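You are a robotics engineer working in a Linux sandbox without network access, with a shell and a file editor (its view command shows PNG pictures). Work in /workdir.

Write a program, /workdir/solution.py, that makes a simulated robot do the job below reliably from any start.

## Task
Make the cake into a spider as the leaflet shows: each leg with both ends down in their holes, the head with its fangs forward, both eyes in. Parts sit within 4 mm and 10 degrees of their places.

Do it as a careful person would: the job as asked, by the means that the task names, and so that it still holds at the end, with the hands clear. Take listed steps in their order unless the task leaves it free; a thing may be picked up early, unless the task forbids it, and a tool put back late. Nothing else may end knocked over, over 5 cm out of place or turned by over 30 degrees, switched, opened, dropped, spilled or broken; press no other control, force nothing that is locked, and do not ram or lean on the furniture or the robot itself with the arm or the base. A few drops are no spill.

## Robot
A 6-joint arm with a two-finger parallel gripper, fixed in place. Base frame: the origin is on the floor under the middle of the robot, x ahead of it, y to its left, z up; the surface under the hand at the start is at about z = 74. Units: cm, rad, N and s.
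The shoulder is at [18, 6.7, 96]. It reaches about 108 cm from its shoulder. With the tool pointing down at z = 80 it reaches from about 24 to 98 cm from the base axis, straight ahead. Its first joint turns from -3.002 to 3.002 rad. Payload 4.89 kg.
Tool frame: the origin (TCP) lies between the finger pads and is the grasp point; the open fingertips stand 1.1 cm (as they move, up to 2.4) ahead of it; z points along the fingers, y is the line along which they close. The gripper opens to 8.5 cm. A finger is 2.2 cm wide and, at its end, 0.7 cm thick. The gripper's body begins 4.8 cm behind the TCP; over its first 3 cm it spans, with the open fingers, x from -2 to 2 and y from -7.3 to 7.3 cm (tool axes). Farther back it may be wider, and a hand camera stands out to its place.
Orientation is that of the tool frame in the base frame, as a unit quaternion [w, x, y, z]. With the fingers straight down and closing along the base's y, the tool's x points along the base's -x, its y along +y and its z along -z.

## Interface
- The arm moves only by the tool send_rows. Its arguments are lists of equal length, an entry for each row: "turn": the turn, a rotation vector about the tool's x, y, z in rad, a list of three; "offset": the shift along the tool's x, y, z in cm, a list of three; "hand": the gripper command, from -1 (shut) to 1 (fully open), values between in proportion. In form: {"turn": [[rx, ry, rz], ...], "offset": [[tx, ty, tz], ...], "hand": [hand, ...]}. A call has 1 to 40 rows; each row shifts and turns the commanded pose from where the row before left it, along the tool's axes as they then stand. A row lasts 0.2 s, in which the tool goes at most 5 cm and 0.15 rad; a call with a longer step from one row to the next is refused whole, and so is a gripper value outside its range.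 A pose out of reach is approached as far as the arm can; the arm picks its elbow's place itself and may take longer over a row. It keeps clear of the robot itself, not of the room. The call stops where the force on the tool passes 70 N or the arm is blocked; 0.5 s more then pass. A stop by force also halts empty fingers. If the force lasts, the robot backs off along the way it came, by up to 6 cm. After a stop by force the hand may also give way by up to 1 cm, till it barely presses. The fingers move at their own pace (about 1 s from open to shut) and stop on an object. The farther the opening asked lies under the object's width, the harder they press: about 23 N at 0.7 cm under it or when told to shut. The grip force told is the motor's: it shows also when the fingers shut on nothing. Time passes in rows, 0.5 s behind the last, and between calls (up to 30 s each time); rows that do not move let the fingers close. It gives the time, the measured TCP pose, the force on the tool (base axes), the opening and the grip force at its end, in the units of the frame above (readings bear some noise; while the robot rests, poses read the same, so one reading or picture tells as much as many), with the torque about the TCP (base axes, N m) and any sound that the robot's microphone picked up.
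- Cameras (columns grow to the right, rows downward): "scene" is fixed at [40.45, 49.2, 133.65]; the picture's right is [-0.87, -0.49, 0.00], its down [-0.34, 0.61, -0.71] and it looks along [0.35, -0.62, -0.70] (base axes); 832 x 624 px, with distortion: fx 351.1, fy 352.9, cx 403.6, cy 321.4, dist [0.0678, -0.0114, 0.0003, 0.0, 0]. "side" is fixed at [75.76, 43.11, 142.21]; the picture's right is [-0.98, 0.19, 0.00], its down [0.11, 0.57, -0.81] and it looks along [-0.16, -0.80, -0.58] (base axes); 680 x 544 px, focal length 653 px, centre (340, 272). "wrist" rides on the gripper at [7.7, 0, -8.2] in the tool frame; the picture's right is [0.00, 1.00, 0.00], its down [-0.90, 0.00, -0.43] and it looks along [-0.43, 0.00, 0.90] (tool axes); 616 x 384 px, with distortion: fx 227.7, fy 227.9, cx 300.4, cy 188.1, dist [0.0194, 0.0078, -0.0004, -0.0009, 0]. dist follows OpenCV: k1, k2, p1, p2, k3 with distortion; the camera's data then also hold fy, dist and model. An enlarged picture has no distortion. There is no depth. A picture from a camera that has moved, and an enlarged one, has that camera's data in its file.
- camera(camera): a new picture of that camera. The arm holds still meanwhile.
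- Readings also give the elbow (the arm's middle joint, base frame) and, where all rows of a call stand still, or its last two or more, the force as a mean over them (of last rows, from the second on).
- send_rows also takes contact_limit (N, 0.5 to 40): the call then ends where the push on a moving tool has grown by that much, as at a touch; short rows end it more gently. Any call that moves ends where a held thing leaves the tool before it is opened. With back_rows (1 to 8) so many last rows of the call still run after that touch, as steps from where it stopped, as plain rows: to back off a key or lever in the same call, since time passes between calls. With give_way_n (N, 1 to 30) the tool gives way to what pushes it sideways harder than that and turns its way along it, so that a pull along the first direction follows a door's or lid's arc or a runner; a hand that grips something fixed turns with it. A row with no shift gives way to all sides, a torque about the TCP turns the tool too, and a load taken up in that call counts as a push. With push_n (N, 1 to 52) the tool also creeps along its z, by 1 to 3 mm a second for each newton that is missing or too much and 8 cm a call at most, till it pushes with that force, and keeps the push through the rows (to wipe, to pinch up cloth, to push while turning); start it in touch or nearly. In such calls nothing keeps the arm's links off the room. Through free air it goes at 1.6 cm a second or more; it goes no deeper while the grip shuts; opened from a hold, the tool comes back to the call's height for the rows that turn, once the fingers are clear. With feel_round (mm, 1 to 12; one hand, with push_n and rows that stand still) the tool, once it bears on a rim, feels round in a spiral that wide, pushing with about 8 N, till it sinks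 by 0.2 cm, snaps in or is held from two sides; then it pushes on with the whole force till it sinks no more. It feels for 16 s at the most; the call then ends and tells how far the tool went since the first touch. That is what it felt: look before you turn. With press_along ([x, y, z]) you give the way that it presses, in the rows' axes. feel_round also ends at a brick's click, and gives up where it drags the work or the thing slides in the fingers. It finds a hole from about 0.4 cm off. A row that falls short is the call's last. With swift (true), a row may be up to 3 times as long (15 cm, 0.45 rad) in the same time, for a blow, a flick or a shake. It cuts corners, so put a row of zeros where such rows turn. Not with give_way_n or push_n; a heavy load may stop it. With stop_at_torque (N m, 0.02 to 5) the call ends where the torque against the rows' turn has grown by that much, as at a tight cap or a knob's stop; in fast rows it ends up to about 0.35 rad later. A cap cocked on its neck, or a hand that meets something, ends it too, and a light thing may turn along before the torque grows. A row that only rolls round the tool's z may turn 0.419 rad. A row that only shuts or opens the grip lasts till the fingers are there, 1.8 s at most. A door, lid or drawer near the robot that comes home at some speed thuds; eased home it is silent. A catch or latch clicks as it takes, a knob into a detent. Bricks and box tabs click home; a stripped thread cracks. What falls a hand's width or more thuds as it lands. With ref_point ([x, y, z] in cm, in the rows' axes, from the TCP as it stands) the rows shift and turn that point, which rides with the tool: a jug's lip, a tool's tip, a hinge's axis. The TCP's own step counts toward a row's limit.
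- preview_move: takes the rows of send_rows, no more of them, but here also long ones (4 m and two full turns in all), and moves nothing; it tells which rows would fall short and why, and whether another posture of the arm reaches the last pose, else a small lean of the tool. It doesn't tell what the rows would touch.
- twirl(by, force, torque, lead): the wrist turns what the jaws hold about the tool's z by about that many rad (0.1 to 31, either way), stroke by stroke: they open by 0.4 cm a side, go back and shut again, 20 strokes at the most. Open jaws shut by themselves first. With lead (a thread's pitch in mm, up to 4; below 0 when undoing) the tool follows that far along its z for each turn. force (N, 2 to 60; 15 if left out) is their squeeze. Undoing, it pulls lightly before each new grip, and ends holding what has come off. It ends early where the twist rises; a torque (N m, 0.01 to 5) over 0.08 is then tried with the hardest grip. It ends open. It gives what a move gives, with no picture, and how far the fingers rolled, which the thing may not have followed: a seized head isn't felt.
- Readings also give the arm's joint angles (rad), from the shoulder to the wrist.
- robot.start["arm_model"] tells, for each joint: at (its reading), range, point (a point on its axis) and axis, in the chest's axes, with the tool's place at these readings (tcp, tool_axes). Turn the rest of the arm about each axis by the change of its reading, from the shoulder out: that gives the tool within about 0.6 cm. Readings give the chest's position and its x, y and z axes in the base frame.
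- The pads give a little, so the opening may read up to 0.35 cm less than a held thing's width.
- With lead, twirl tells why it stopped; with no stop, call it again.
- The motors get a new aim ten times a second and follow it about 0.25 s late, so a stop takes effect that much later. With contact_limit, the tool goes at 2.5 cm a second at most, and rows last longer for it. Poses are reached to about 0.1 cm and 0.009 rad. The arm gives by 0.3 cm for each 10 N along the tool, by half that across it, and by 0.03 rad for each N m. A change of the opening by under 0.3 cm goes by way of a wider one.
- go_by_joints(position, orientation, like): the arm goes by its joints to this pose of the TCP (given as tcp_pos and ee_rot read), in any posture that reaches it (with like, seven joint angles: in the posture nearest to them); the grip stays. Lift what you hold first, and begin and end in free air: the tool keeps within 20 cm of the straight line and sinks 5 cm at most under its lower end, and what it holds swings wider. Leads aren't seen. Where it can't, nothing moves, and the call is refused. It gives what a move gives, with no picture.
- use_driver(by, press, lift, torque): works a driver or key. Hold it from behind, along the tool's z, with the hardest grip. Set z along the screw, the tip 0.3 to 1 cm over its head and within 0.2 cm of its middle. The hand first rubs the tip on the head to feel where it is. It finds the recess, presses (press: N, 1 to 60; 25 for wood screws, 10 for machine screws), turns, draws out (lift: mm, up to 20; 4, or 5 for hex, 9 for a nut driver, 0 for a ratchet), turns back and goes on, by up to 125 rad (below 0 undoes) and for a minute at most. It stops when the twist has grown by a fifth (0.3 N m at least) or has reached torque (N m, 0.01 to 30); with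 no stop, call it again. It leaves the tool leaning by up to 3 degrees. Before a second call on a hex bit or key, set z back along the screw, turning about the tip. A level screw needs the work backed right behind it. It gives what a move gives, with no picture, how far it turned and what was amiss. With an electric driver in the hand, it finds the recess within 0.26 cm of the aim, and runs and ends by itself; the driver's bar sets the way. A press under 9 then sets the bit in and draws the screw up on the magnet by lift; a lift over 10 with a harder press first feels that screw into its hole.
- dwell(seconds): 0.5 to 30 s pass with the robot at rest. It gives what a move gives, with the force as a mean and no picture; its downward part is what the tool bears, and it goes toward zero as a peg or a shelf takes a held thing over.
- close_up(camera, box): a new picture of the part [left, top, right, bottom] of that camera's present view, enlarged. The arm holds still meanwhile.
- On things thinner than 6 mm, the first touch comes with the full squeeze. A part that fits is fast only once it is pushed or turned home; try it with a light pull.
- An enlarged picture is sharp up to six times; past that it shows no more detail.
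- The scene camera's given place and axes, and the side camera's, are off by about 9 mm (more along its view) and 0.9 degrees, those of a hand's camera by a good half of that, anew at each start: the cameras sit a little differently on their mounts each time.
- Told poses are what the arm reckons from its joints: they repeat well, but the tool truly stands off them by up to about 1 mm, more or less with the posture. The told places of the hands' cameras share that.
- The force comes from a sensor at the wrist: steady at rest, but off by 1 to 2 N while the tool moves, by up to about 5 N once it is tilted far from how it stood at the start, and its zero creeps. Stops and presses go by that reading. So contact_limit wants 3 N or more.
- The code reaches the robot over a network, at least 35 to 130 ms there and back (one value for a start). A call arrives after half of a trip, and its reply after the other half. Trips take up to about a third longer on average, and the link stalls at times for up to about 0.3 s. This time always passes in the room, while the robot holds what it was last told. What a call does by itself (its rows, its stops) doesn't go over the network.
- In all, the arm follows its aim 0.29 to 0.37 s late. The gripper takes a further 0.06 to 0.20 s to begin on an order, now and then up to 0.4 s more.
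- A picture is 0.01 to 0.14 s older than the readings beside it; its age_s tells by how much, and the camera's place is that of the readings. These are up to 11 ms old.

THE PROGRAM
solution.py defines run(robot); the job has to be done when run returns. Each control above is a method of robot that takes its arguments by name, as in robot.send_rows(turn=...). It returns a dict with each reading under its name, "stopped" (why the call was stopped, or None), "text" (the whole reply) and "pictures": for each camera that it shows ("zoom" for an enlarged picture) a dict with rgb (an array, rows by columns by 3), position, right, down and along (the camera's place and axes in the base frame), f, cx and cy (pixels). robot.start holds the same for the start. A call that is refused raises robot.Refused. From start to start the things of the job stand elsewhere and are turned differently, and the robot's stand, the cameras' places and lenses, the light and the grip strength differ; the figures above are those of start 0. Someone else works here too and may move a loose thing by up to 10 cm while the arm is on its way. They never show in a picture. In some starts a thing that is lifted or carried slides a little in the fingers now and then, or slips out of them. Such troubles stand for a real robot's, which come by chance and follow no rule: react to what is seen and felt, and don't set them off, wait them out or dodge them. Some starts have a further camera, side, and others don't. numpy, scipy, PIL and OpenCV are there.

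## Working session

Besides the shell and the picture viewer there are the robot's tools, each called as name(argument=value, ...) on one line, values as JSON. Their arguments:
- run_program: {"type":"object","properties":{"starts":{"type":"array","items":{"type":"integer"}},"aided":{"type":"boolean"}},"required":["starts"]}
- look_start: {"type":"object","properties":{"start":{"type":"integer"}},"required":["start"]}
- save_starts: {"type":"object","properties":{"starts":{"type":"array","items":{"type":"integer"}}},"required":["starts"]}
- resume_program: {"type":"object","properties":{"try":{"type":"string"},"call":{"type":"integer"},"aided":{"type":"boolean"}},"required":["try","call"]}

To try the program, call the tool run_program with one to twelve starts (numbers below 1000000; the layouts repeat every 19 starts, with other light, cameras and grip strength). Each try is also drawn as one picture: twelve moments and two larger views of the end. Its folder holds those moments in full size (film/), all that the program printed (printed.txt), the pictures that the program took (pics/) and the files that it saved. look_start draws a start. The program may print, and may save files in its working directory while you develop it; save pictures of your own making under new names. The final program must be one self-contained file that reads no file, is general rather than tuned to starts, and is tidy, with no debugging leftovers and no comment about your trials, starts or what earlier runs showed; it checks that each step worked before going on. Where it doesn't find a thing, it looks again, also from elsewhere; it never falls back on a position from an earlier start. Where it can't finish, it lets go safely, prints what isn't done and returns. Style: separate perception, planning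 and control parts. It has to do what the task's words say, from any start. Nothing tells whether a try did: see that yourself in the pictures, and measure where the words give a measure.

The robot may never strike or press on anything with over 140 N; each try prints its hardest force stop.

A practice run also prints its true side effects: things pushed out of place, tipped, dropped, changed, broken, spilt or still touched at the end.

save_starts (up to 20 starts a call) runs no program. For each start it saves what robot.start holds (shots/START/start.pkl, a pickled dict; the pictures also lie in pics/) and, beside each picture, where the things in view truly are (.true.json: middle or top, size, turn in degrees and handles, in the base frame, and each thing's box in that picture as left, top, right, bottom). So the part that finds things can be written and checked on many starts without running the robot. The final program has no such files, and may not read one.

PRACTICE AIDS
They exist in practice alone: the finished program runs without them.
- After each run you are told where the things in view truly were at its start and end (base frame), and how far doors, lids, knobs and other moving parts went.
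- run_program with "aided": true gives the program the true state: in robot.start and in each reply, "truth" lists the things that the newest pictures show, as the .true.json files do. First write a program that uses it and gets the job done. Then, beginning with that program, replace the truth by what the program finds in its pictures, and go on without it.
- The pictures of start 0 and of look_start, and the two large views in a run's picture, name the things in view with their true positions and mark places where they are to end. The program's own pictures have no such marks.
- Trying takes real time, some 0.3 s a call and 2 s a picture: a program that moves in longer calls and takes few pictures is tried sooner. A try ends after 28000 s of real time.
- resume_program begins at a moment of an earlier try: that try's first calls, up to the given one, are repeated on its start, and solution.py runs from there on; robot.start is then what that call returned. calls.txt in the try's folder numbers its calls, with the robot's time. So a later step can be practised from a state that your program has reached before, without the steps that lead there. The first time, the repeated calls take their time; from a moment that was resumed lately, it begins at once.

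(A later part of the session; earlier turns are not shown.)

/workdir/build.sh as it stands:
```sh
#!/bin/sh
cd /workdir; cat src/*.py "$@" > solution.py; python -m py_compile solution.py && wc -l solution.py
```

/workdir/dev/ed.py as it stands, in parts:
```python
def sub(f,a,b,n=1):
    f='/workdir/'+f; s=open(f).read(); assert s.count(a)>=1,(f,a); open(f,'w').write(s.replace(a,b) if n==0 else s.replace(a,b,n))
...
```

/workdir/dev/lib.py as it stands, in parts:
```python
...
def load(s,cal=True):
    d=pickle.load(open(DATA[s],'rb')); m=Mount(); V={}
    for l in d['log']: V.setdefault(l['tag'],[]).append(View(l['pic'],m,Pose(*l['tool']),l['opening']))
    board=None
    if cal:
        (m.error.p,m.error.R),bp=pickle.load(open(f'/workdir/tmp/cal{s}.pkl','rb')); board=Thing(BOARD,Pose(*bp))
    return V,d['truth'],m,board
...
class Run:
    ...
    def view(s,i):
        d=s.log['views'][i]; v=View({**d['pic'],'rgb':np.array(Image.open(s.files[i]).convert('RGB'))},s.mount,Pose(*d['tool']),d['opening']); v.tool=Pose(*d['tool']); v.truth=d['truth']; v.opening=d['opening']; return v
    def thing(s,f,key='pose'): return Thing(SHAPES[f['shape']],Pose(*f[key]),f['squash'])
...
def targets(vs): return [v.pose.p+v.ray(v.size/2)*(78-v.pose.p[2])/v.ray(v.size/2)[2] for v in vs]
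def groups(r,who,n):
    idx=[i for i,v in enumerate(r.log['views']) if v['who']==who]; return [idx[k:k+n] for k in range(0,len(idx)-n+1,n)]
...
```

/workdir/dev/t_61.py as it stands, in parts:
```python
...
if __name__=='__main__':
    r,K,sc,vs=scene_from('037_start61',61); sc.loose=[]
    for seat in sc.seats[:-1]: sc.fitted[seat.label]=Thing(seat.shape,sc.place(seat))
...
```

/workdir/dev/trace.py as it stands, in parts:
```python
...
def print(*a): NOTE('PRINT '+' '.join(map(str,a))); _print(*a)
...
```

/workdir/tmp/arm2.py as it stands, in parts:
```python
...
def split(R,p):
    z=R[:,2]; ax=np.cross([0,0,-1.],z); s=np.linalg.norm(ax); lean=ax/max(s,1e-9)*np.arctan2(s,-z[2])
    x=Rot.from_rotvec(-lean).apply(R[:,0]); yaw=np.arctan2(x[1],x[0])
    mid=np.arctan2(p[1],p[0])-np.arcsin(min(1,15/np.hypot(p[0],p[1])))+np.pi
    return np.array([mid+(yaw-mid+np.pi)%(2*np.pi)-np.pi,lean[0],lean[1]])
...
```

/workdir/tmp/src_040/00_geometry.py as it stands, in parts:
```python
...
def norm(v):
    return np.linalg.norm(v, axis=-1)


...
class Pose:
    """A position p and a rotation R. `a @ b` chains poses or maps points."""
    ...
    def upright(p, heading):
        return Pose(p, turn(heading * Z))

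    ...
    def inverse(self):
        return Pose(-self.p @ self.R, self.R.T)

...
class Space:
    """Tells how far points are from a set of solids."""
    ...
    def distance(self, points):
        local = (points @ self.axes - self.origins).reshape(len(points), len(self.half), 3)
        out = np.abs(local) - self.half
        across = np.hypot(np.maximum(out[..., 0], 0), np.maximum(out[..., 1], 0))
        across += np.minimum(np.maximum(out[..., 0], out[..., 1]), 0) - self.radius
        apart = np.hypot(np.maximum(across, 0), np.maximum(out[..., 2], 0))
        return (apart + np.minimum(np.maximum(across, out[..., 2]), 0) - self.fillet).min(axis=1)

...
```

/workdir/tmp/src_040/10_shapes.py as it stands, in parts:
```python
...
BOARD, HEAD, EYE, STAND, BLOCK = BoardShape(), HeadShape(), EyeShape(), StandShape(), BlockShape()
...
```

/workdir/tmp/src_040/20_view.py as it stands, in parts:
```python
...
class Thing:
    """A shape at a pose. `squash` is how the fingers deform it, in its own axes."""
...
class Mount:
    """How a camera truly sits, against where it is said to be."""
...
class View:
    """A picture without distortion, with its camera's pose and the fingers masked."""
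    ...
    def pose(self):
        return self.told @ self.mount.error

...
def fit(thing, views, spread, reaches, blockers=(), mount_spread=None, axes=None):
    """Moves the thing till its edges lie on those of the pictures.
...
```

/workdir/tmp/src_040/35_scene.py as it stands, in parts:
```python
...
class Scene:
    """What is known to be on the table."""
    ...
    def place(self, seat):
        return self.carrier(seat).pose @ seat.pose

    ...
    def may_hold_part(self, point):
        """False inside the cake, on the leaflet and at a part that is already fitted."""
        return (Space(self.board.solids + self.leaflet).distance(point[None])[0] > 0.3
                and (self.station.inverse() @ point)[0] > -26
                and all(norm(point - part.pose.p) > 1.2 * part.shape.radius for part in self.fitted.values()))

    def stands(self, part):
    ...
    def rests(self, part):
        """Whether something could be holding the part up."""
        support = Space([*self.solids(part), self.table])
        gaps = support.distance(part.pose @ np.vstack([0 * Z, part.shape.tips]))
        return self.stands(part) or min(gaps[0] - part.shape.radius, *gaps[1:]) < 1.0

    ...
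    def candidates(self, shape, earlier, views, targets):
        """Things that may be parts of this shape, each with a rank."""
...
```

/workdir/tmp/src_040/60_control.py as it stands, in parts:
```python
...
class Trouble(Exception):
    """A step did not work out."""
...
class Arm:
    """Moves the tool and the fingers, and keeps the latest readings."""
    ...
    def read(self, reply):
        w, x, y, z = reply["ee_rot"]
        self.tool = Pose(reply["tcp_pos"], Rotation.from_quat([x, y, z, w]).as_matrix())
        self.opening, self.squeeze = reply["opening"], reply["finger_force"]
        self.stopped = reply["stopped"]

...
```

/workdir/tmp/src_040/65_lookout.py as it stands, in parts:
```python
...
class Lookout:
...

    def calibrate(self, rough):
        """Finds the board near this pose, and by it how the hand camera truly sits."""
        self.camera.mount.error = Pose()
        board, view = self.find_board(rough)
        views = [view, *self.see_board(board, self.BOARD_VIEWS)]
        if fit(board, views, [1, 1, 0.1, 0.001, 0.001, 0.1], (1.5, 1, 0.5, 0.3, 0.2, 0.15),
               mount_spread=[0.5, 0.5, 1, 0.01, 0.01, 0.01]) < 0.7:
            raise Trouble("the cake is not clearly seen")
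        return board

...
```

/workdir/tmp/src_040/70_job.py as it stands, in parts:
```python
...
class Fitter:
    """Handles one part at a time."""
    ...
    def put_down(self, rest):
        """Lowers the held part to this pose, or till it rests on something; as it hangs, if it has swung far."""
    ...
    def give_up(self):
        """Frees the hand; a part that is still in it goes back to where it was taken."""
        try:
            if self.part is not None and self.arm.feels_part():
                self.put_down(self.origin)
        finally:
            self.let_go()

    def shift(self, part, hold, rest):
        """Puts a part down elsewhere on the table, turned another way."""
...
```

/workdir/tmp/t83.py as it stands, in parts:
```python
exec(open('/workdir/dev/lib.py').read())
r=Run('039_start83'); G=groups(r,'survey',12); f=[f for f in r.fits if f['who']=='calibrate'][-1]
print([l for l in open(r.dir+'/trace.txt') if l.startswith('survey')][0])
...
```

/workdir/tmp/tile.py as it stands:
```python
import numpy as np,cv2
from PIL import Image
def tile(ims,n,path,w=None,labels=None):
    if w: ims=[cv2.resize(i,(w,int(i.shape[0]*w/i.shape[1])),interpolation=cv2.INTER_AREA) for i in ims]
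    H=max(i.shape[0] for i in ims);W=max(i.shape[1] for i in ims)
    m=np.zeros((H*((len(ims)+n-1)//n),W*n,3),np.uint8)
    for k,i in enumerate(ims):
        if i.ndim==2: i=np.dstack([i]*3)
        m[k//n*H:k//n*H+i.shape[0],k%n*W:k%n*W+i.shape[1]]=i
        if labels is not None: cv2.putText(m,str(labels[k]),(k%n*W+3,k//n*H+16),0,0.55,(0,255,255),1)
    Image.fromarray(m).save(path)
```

View /workdir/runs/041_start106/film.png

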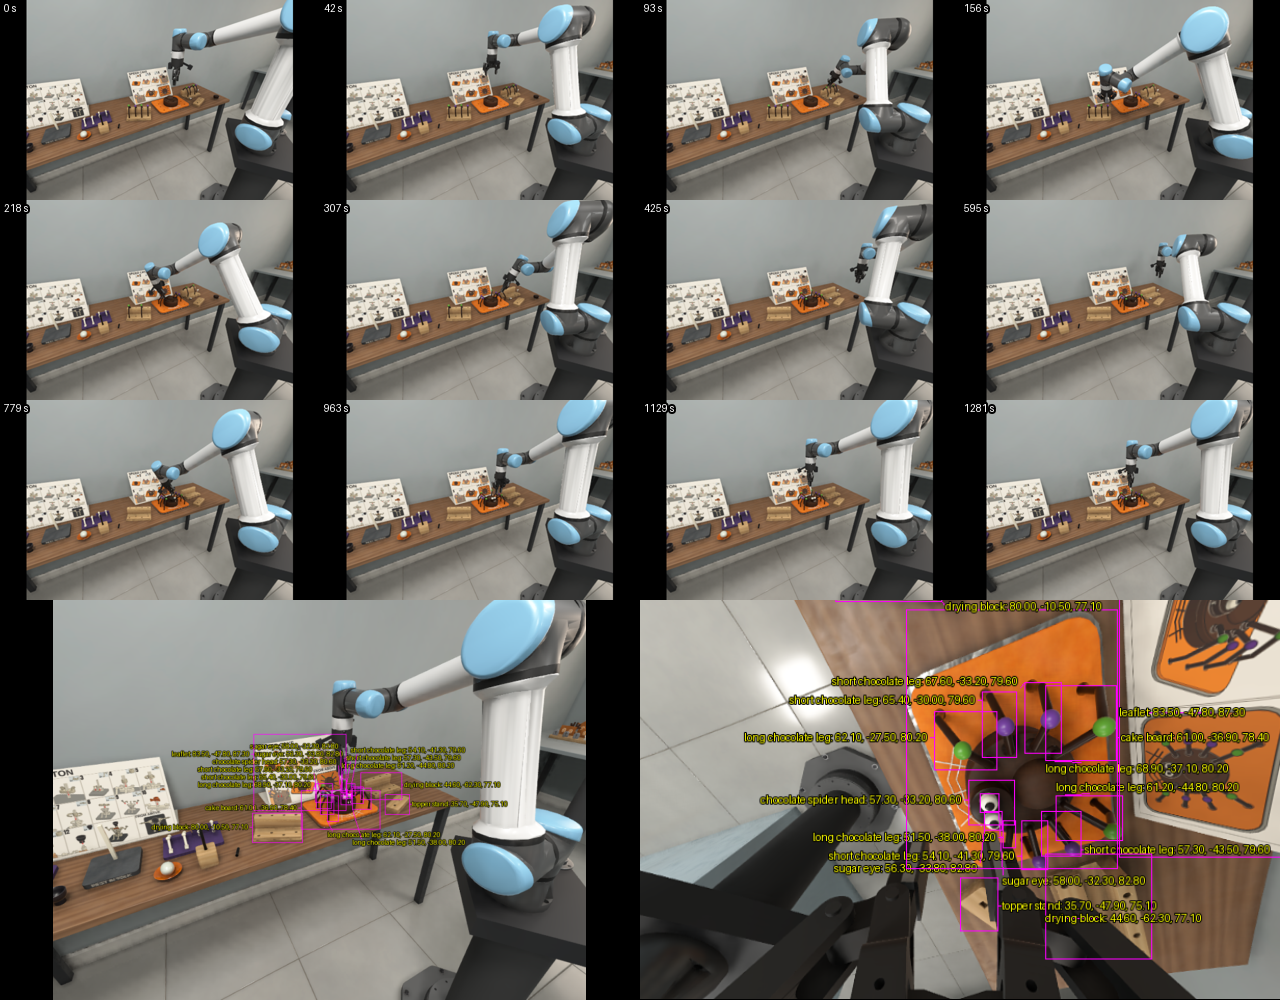

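```bash
cd /workdir && python - <<'E'
exec(open('dev/lib.py').read())
fs=sorted(glob.glob('runs/041_start106/pics/*_zoom.png'),key=lambda f:int(os.path.basename(f).split('_')[0]))
n=[int(os.path.basename(f).split('_')[0]) for f in fs]
sel=[i for i,k in enumerate(n) if 387<=k<=442]
print([n[i] for i in sel])
tile([np.array(Image.open(fs[i]).convert('RGB')) for i in sel],4,'tmp/a.png',w=440,labels=[n[i] for i in sel])
print(n[120:])
E
sed -n 420,468p runs/041_start106/calls.txt | tr '\n' ';'; cat runs/041_start106/pics/442_zoom.json
```

```text
[387, 389, 392, 394, 397, 407, 409, 415, 418, 421, 423, 433, 436, 438, 442]
[466, 468, 470, 473, 475, 477, 479, 481, 483, 485, 487, 489, 491, 494, 496, 498, 500, 503, 505, 507, 509, 511, 513, 515, 517, 519, 521, 523, 527, 530, 532, 534, 536, 538, 540, 542, 544, 546, 548, 550, 552, 554, 557, 559, 562, 565, 567, 569, 571, 573, 575, 577, 579, 581, 583, 585, 588, 590, 592, 594, 597, 600, 602, 604, 606, 608, 610, 612, 615, 617, 619, 621, 623, 625, 627, 629, 632, 636, 638, 640, 642, 644, 646, 648, 650, 652, 654, 656, 658, 660, 662, 664, 667, 671, 673, 675, 677, 679, 681, 683, 685, 687, 689, 691, 693, 695, 697, 699, 702]
420 818.6 s send_rows;421 818.6 s close_up;422 821.0 s send_rows;423 821.0 s close_up;424 823.5 s send_rows;425 823.6 s close_up;426 826.1 s send_rows;427 826.2 s close_up;428 828.7 s send_rows;429 828.8 s close_up;430 831.3 s send_rows;431 831.4 s close_up;432 833.6 s send_rows;433 833.7 s close_up;434 836.0 s send_rows;435 836.1 s close_up;436 838.2 s send_rows;437 838.2 s close_up;438 840.9 s send_rows;439 841.0 s close_up;440 843.1 s send_rows;441 843.1 s close_up;442 850.5 s send_rows;443 855.2 s send_rows;444 855.3 s close_up;445 857.4 s send_rows;446 857.5 s close_up;447 859.5 s send_rows;448 859.6 s close_up;449 861.9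 s send_rows;450 862.0 s close_up;451 864.5 s send_rows;452 864.5 s close_up;453 866.9 s send_rows;454 866.9 s close_up;455 869.4 s send_rows;456 869.5 s close_up;457 872.0 s send_rows;458 872.0 s close_up;459 874.3 s send_rows;460 874.4 s close_up;461 876.7 s send_rows;462 876.8 s close_up;463 878.9 s send_rows;464 878.9 s close_up;465 881.6 s send_rows;466 881.7 s close_up;467 883.8 s send_rows;468 883.9 s close_up;{"position": [64.88, -21.47, 87.44], "right": [0.8438, -0.5366, -0.0064], "down": [-0.2649, -0.4266, 0.8648], "along": [-0.4667, -0.728, -0.5021], "f": 925.0, "cx": 317.3, "cy": 41.0, "age_s": 0.04}
```

View /workdir/tmp/a.png

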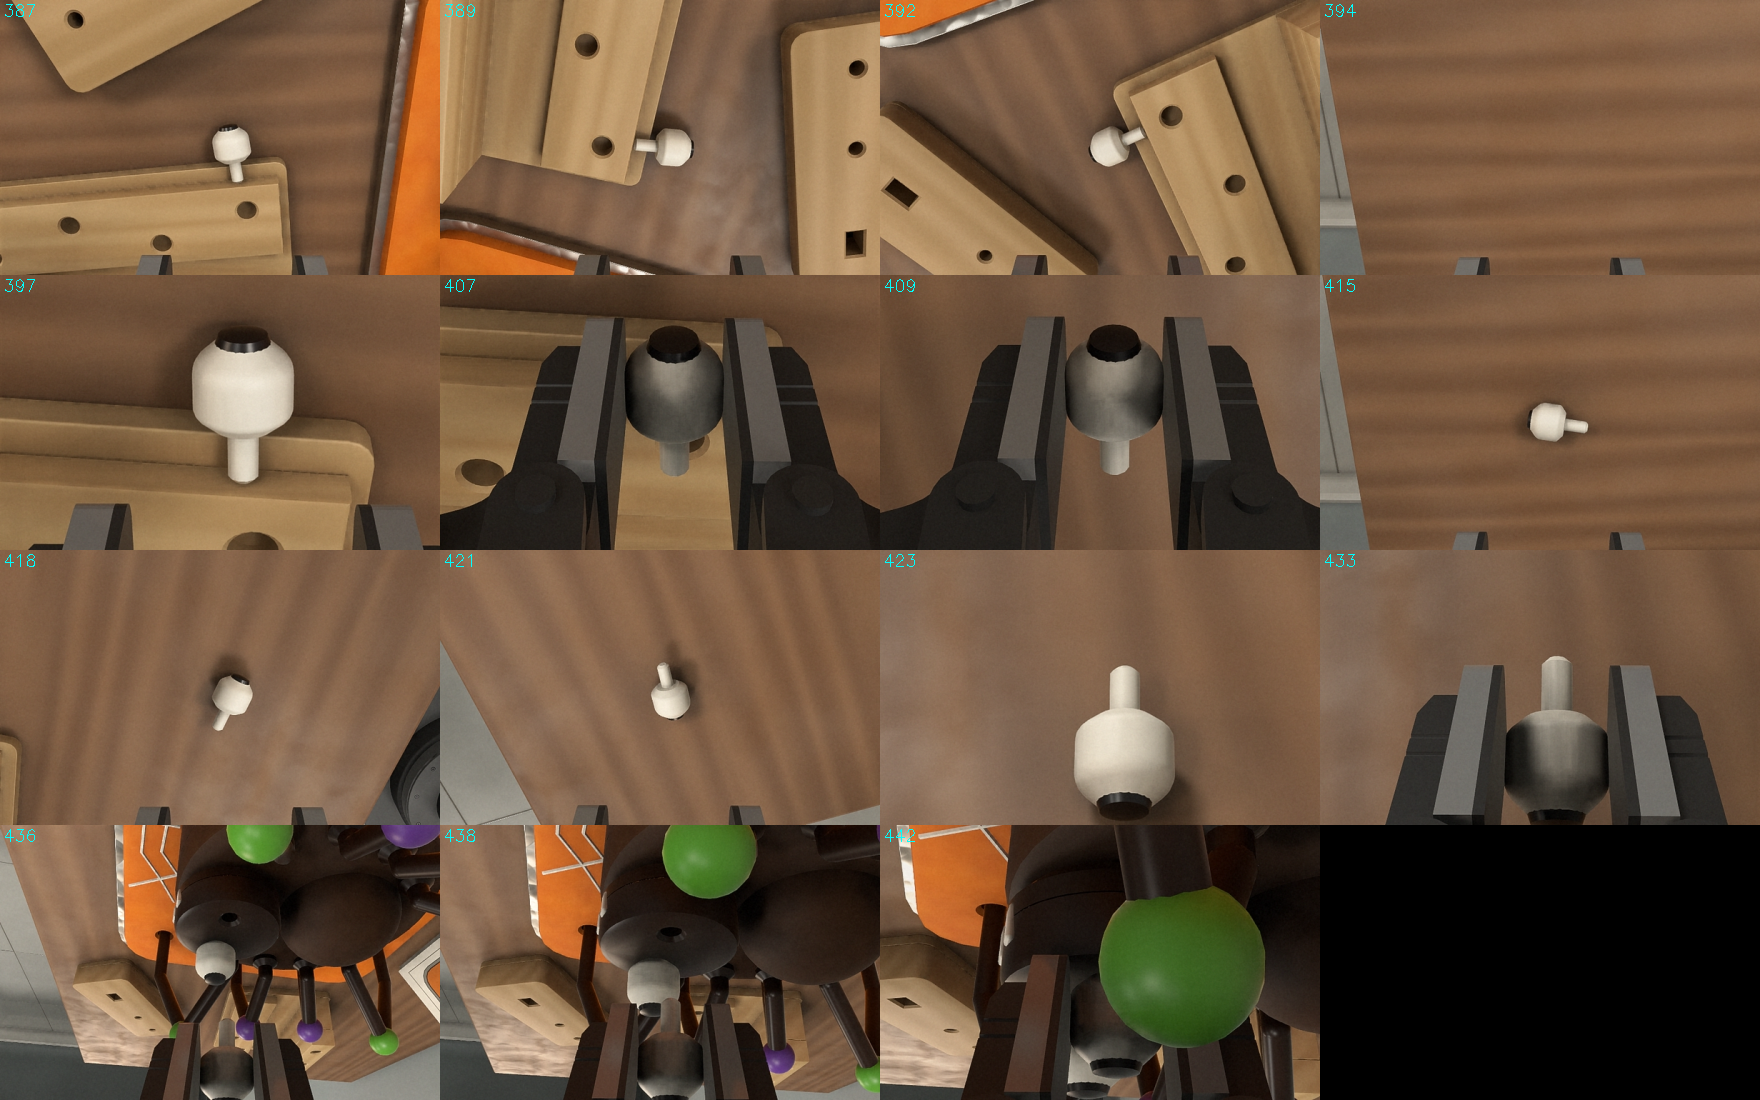

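```bash
cd /workdir && python - <<'E'
import sys; sys.path.insert(0,'dev')
from ed import *
sub('src/35_scene.py','''        """False inside the cake, on the leaflet and at a part that is already fitted."""
        return (Space(self.board.solids + self.leaflet).distance(point[None])[0] > 0.3
                and (self.station.inverse() @ point)[0] > -26
                and all(norm(point - part.pose.p) > 1.2 * part.shape.radius for part in self.fitted.values()))
''','''        """False inside the cake or a fitted part, and on or behind the leaflet."""
        taken = [solid for thing in (self.board, *self.fitted.values()) for solid in thing.solids]
        return Space(taken + self.leaflet).distance(point[None])[0] > 0.4 and (self.station.inverse() @ point)[0] > -26
''')
sub('src/70_job.py','''                self.put_down(self.origin)
        finally:
''','''                self.put_down(self.origin)
            elif self.part is not None and self.scene.rests(self.part):
                self.scene.loose.append(self.part)      # it may have stayed where it was last seen
        finally:
''')
E
cat > tmp/fault.py <<'E'
# dev: a false alarm at the end of lowering the right eye
_lw=Fitter.lower; ONCE=[1]
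def lower(self,seat,carrier,stir):
    r=_lw(self,seat,carrier,stir)
    if seat.label=='right eye' and ONCE:
        ONCE.pop(); f=Arm.feels_part
        def no(s): Arm.feels_part=f; return False
        Arm.feels_part=no; raise Trouble('forced false alarm')
    return r
Fitter.lower=lower
E
grep "== right eye\|== left eye" runs/039_start61/trace.txt; python - <<'E'
exec(open('/workdir/dev/lib.py').read())
r=Run('039_start61'); print([(i,v['who'],v['call']) for i,v in enumerate(r.log['views'])][-16:])
E
python dev/mkres.py 61 039_start61 'lambda l: l!="right eye"' tmp/fault.py
```

```text
== left eye t=503.9 call=271 from [ 34.5 -56.7  76. ] lean=0
== right eye t=585.3 call=301 from [ 31.2 -64.8  76. ] lean=0
[(79, 'confirm', 274), (80, 'watch_part', 284), (81, 'watch_part', 286), (82, 'watch_part', 288), (83, 'watch_part', 292), (84, 'inspect', 296), (85, 'inspect', 298), (86, 'inspect', 301), (87, 'confirm', 303), (88, 'watch_part', 313), (89, 'watch_part', 315), (90, 'watch_part', 317), (91, 'watch_part', 321), (92, 'see_board', 325), (93, 'see_board', 327), (94, 'see_board', 329)]
1939 solution.py
8
```

resume_program(try="runs/039_start61", call=298, aided=true)

```text
start 61: the program ran to its end; ended at 777 s after 103 calls; force stops 0; side effects: none; picture: runs/042_start61/film.png
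truly, at the start (base frame, cm): long chocolate leg middle [89.3, -3.9, 80.2], turned 126.0 degrees; short chocolate leg middle [85.9, -7.4, 79.6], turned 126.0 degrees; long chocolate leg middle [81.5, -9.6, 80.2], turned 126.0 degrees; short chocolate leg middle [78.1, -13.0, 79.6], turned 126.0 degrees; long chocolate leg middle [52.9, -50.3, 80.2], turned 136.0 degrees; short chocolate leg middle [50.2, -54.3, 79.6], turned 136.0 degrees; long chocolate leg middle [46.3, -57.2, 80.2], turned 136.0 degrees; short chocolate leg middle [43.5, -61.2, 79.6], turned 136.0 degrees; chocolate spider head middle [38.1, -40.0, 75.7], turned 43.0 degrees; sugar eye middle [31.2, -64.8, 75.5], turned 5.0 degrees; sugar eye middle [34.5, -56.7, 75.5], turned 25.0 degrees; cake board middle [64.5, -33.3, 78.4], turned -135.0 degrees; drying block middle [83.2, -7.8, 77.1], turned -144.0 degrees
truly, at the end (base frame, cm): long chocolate leg middle [65.7, -23.9, 80.2], turned 77.0 degrees; short chocolate leg middle [68.9, -26.4, 79.6], turned 50.0 degrees; long chocolate leg middle [72.4, -33.6, 80.2], turned -7.0 degrees; short chocolate leg middle [71.1, -29.6, 79.6], turned 20.0 degrees; long chocolate leg middle [64.7, -41.3, 80.2], turned -82.0 degrees; short chocolate leg middle [60.8, -40.0, 79.6], turned -110.0 degrees; long chocolate leg middle [55.1, -34.5, 80.2], turned -168.0 degrees; short chocolate leg middle [57.6, -37.8, 79.6], turned -138.0 degrees; chocolate spider head middle [60.8, -29.7, 80.6], turned -134.0 degrees; sugar eye middle [61.5, -28.7, 82.8], turned 98.0 degrees; sugar eye middle [59.9, -30.3, 82.8], turned 61.0 degrees; cake board middle [64.5, -33.3, 78.4], turned -135.0 degrees; leaflet middle [80.9, -49.9, 87.3], turned -136.0 degrees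; drying block middle [83.2, -7.8, 77.1], turned -144.0 degrees; drying block middle [47.6, -55.2, 77.1], turned -134.0 degrees; topper stand middle [32.2, -47.5, 75.1], turned -138.0 degrees
right eye: forced false alarm
The spider is complete.
```

```bash
cd /workdir && python dev/brief.py "$(ls runs | tail -1)" | cut -c1-200
```

```text
##### 042_start61
  survey 0 legs; eye [ 31.3 -64.8 76. ] t0 stand=True
  inspect: eye [ 31.2  -64.79  75.96] t0
RE t646 c41 L0: F0.34 h90 h84 h86 h89 OKd0.3
  PRINT right eye: forced false alarm
  survey 0 legs; eye [ 61.6 -28.7 83.3] t1 stand=True
  inspect: eye [ 61.51 -28.64  83.35] t0
  PRINT The spider is complete.
  end t=776.9 cpu=31
```

```bash
cd /workdir && cat > tmp/t106.py <<'E'
exec(open('/workdir/dev/lib.py').read())
def report(name,sc,vs,nfit):
    sc.fitted={}; sc.loose=[]
    for seat in sc.seats[:nfit]: sc.fitted[seat.label]=Thing(seat.shape,sc.place(seat))
    print(name,[(round(q,2),p.pose.p.round(1).tolist(),round(np.degrees(p.pose.tilt))) for q,p in sc.candidates(EYE,[],vs,targets(vs)) if q>.45],flush=True)
for name,ks,nf in(('037_start61',(1,),9),('037_start61',(2,3,4),10),('037_start70',(1,),9),('037_start64',(1,),10),('039_start83',(3,),9),('039_start83',(4,),10)):
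    r=Run(name); G=groups(r,'survey',12); sc=Scene(Thing(BOARD,Pose(*[f for f in r.fits if f['who']=='calibrate'][-1]['pose'])))
    for k in ks: report(name,sc,[r.view(i) for i in G[k]],nf)
fs=sorted(glob.glob('runs/041_start106/pics/*_zoom.png'),key=lambda f:int(os.path.basename(f).split('_')[0])); m=Mount()
def V(f): return View({**json.load(open(f[:-3]+'json')),'rgb':np.array(Image.open(f).convert('RGB'))},m)
b=Thing(BOARD,Pose.upright([61.0-1.2*.707,-36.9+1.2*.707,80.2],np.radians(135)))
print(fit(b,[V(f) for f in fs[:6]],[1,1,.1,.001,.001,.1],(1.5,1,.5,.3,.2,.15),mount_spread=[.5,.5,1,.01,.01,.01]),b.pose.p)
n=[int(os.path.basename(f).split('_')[0]) for f in fs]; i=n.index(466)
report('106',Scene(b),[V(f) for f in fs[i:i+13]],10); report('106',Scene(b),[V(f) for f in fs[i+13:i+26]],10)
E
timeout 570 python tmp/t106.py
```

```text
037_start61 [(np.float64(1.29), [38.5, -50.3, 75.1], 122), (np.float64(1.44), [31.3, -64.8, 76.0], 1), (np.float64(0.77), [55.7, -30.4, 76.7], 51), (np.float64(0.83), [61.4, -24.5, 76.5], 163)]
037_start61 [(np.float64(1.41), [38.5, -50.3, 75.1], 124), (np.float64(0.84), [57.9, -26.9, 76.0], 67), (np.float64(0.88), [60.6, -57.5, 75.9], 118)]
037_start61 [(np.float64(1.32), [38.6, -50.3, 75.1], 124)]
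037_start61 [(np.float64(1.36), [38.5, -50.3, 75.2], 122), (np.float64(0.78), [61.7, -24.2, 76.5], 36), (np.float64(0.91), [60.6, -57.2, 75.5], 49)]
037_start70 [(np.float64(1.45), [34.0, -79.1, 76.1], 2), (np.float64(1.38), [34.8, -51.0, 75.0], 97), (np.float64(0.81), [48.8, -37.5, 76.4], 133), (np.float64(0.89), [54.2, -31.7, 76.3], 67)]
037_start64 [(np.float64(1.44), [17.8, -75.3, 75.1], 98), (np.float64(0.86), [41.5, -37.7, 76.4], 62), (np.float64(0.84), [46.9, -31.6, 77.0], 161)]
039_start83 [(np.float64(1.41), [7.2, -64.4, 75.1], 98), (np.float64(1.35), [14.2, -66.8, 76.2], 3), (np.float64(0.88), [47.9, -31.6, 76.4], 66)]
039_start83 [(np.float64(1.46), [7.1, -64.3, 75.0], 100), (np.float64(0.79), [41.5, -37.7, 76.4], 67), (np.float64(0.76), [47.4, -31.7, 76.5], 162)]
0.9848749272833043 [ 60.062 -36.022  80.246]
106 [(np.float64(1.47), [58.0, -32.3, 83.4], 0), (np.float64(0.83), [83.0, -34.8, 75.4], 74)]
106 [(np.float64(1.33), [58.0, -32.3, 83.4], 0), (np.float64(0.67), [56.2, -28.5, 76.2], 63), (np.float64(0.57), [76.4, -42.0, 75.5], 76)]
```

```bash
cd /workdir && cp -r src tmp/src_042 && ./build.sh && awk 'length>120 {print FNR": "$0}' solution.py; grep -n -i -E "truth|open\(|pickle|debug|trace|start [0-9]|trial|earlier run|TODO|forced" solution.py; md5sum solution.py
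```

```text
1817 solution.py
526e2ff9862a9c7e506fe4bcc5ecb5e1  solution.py
```

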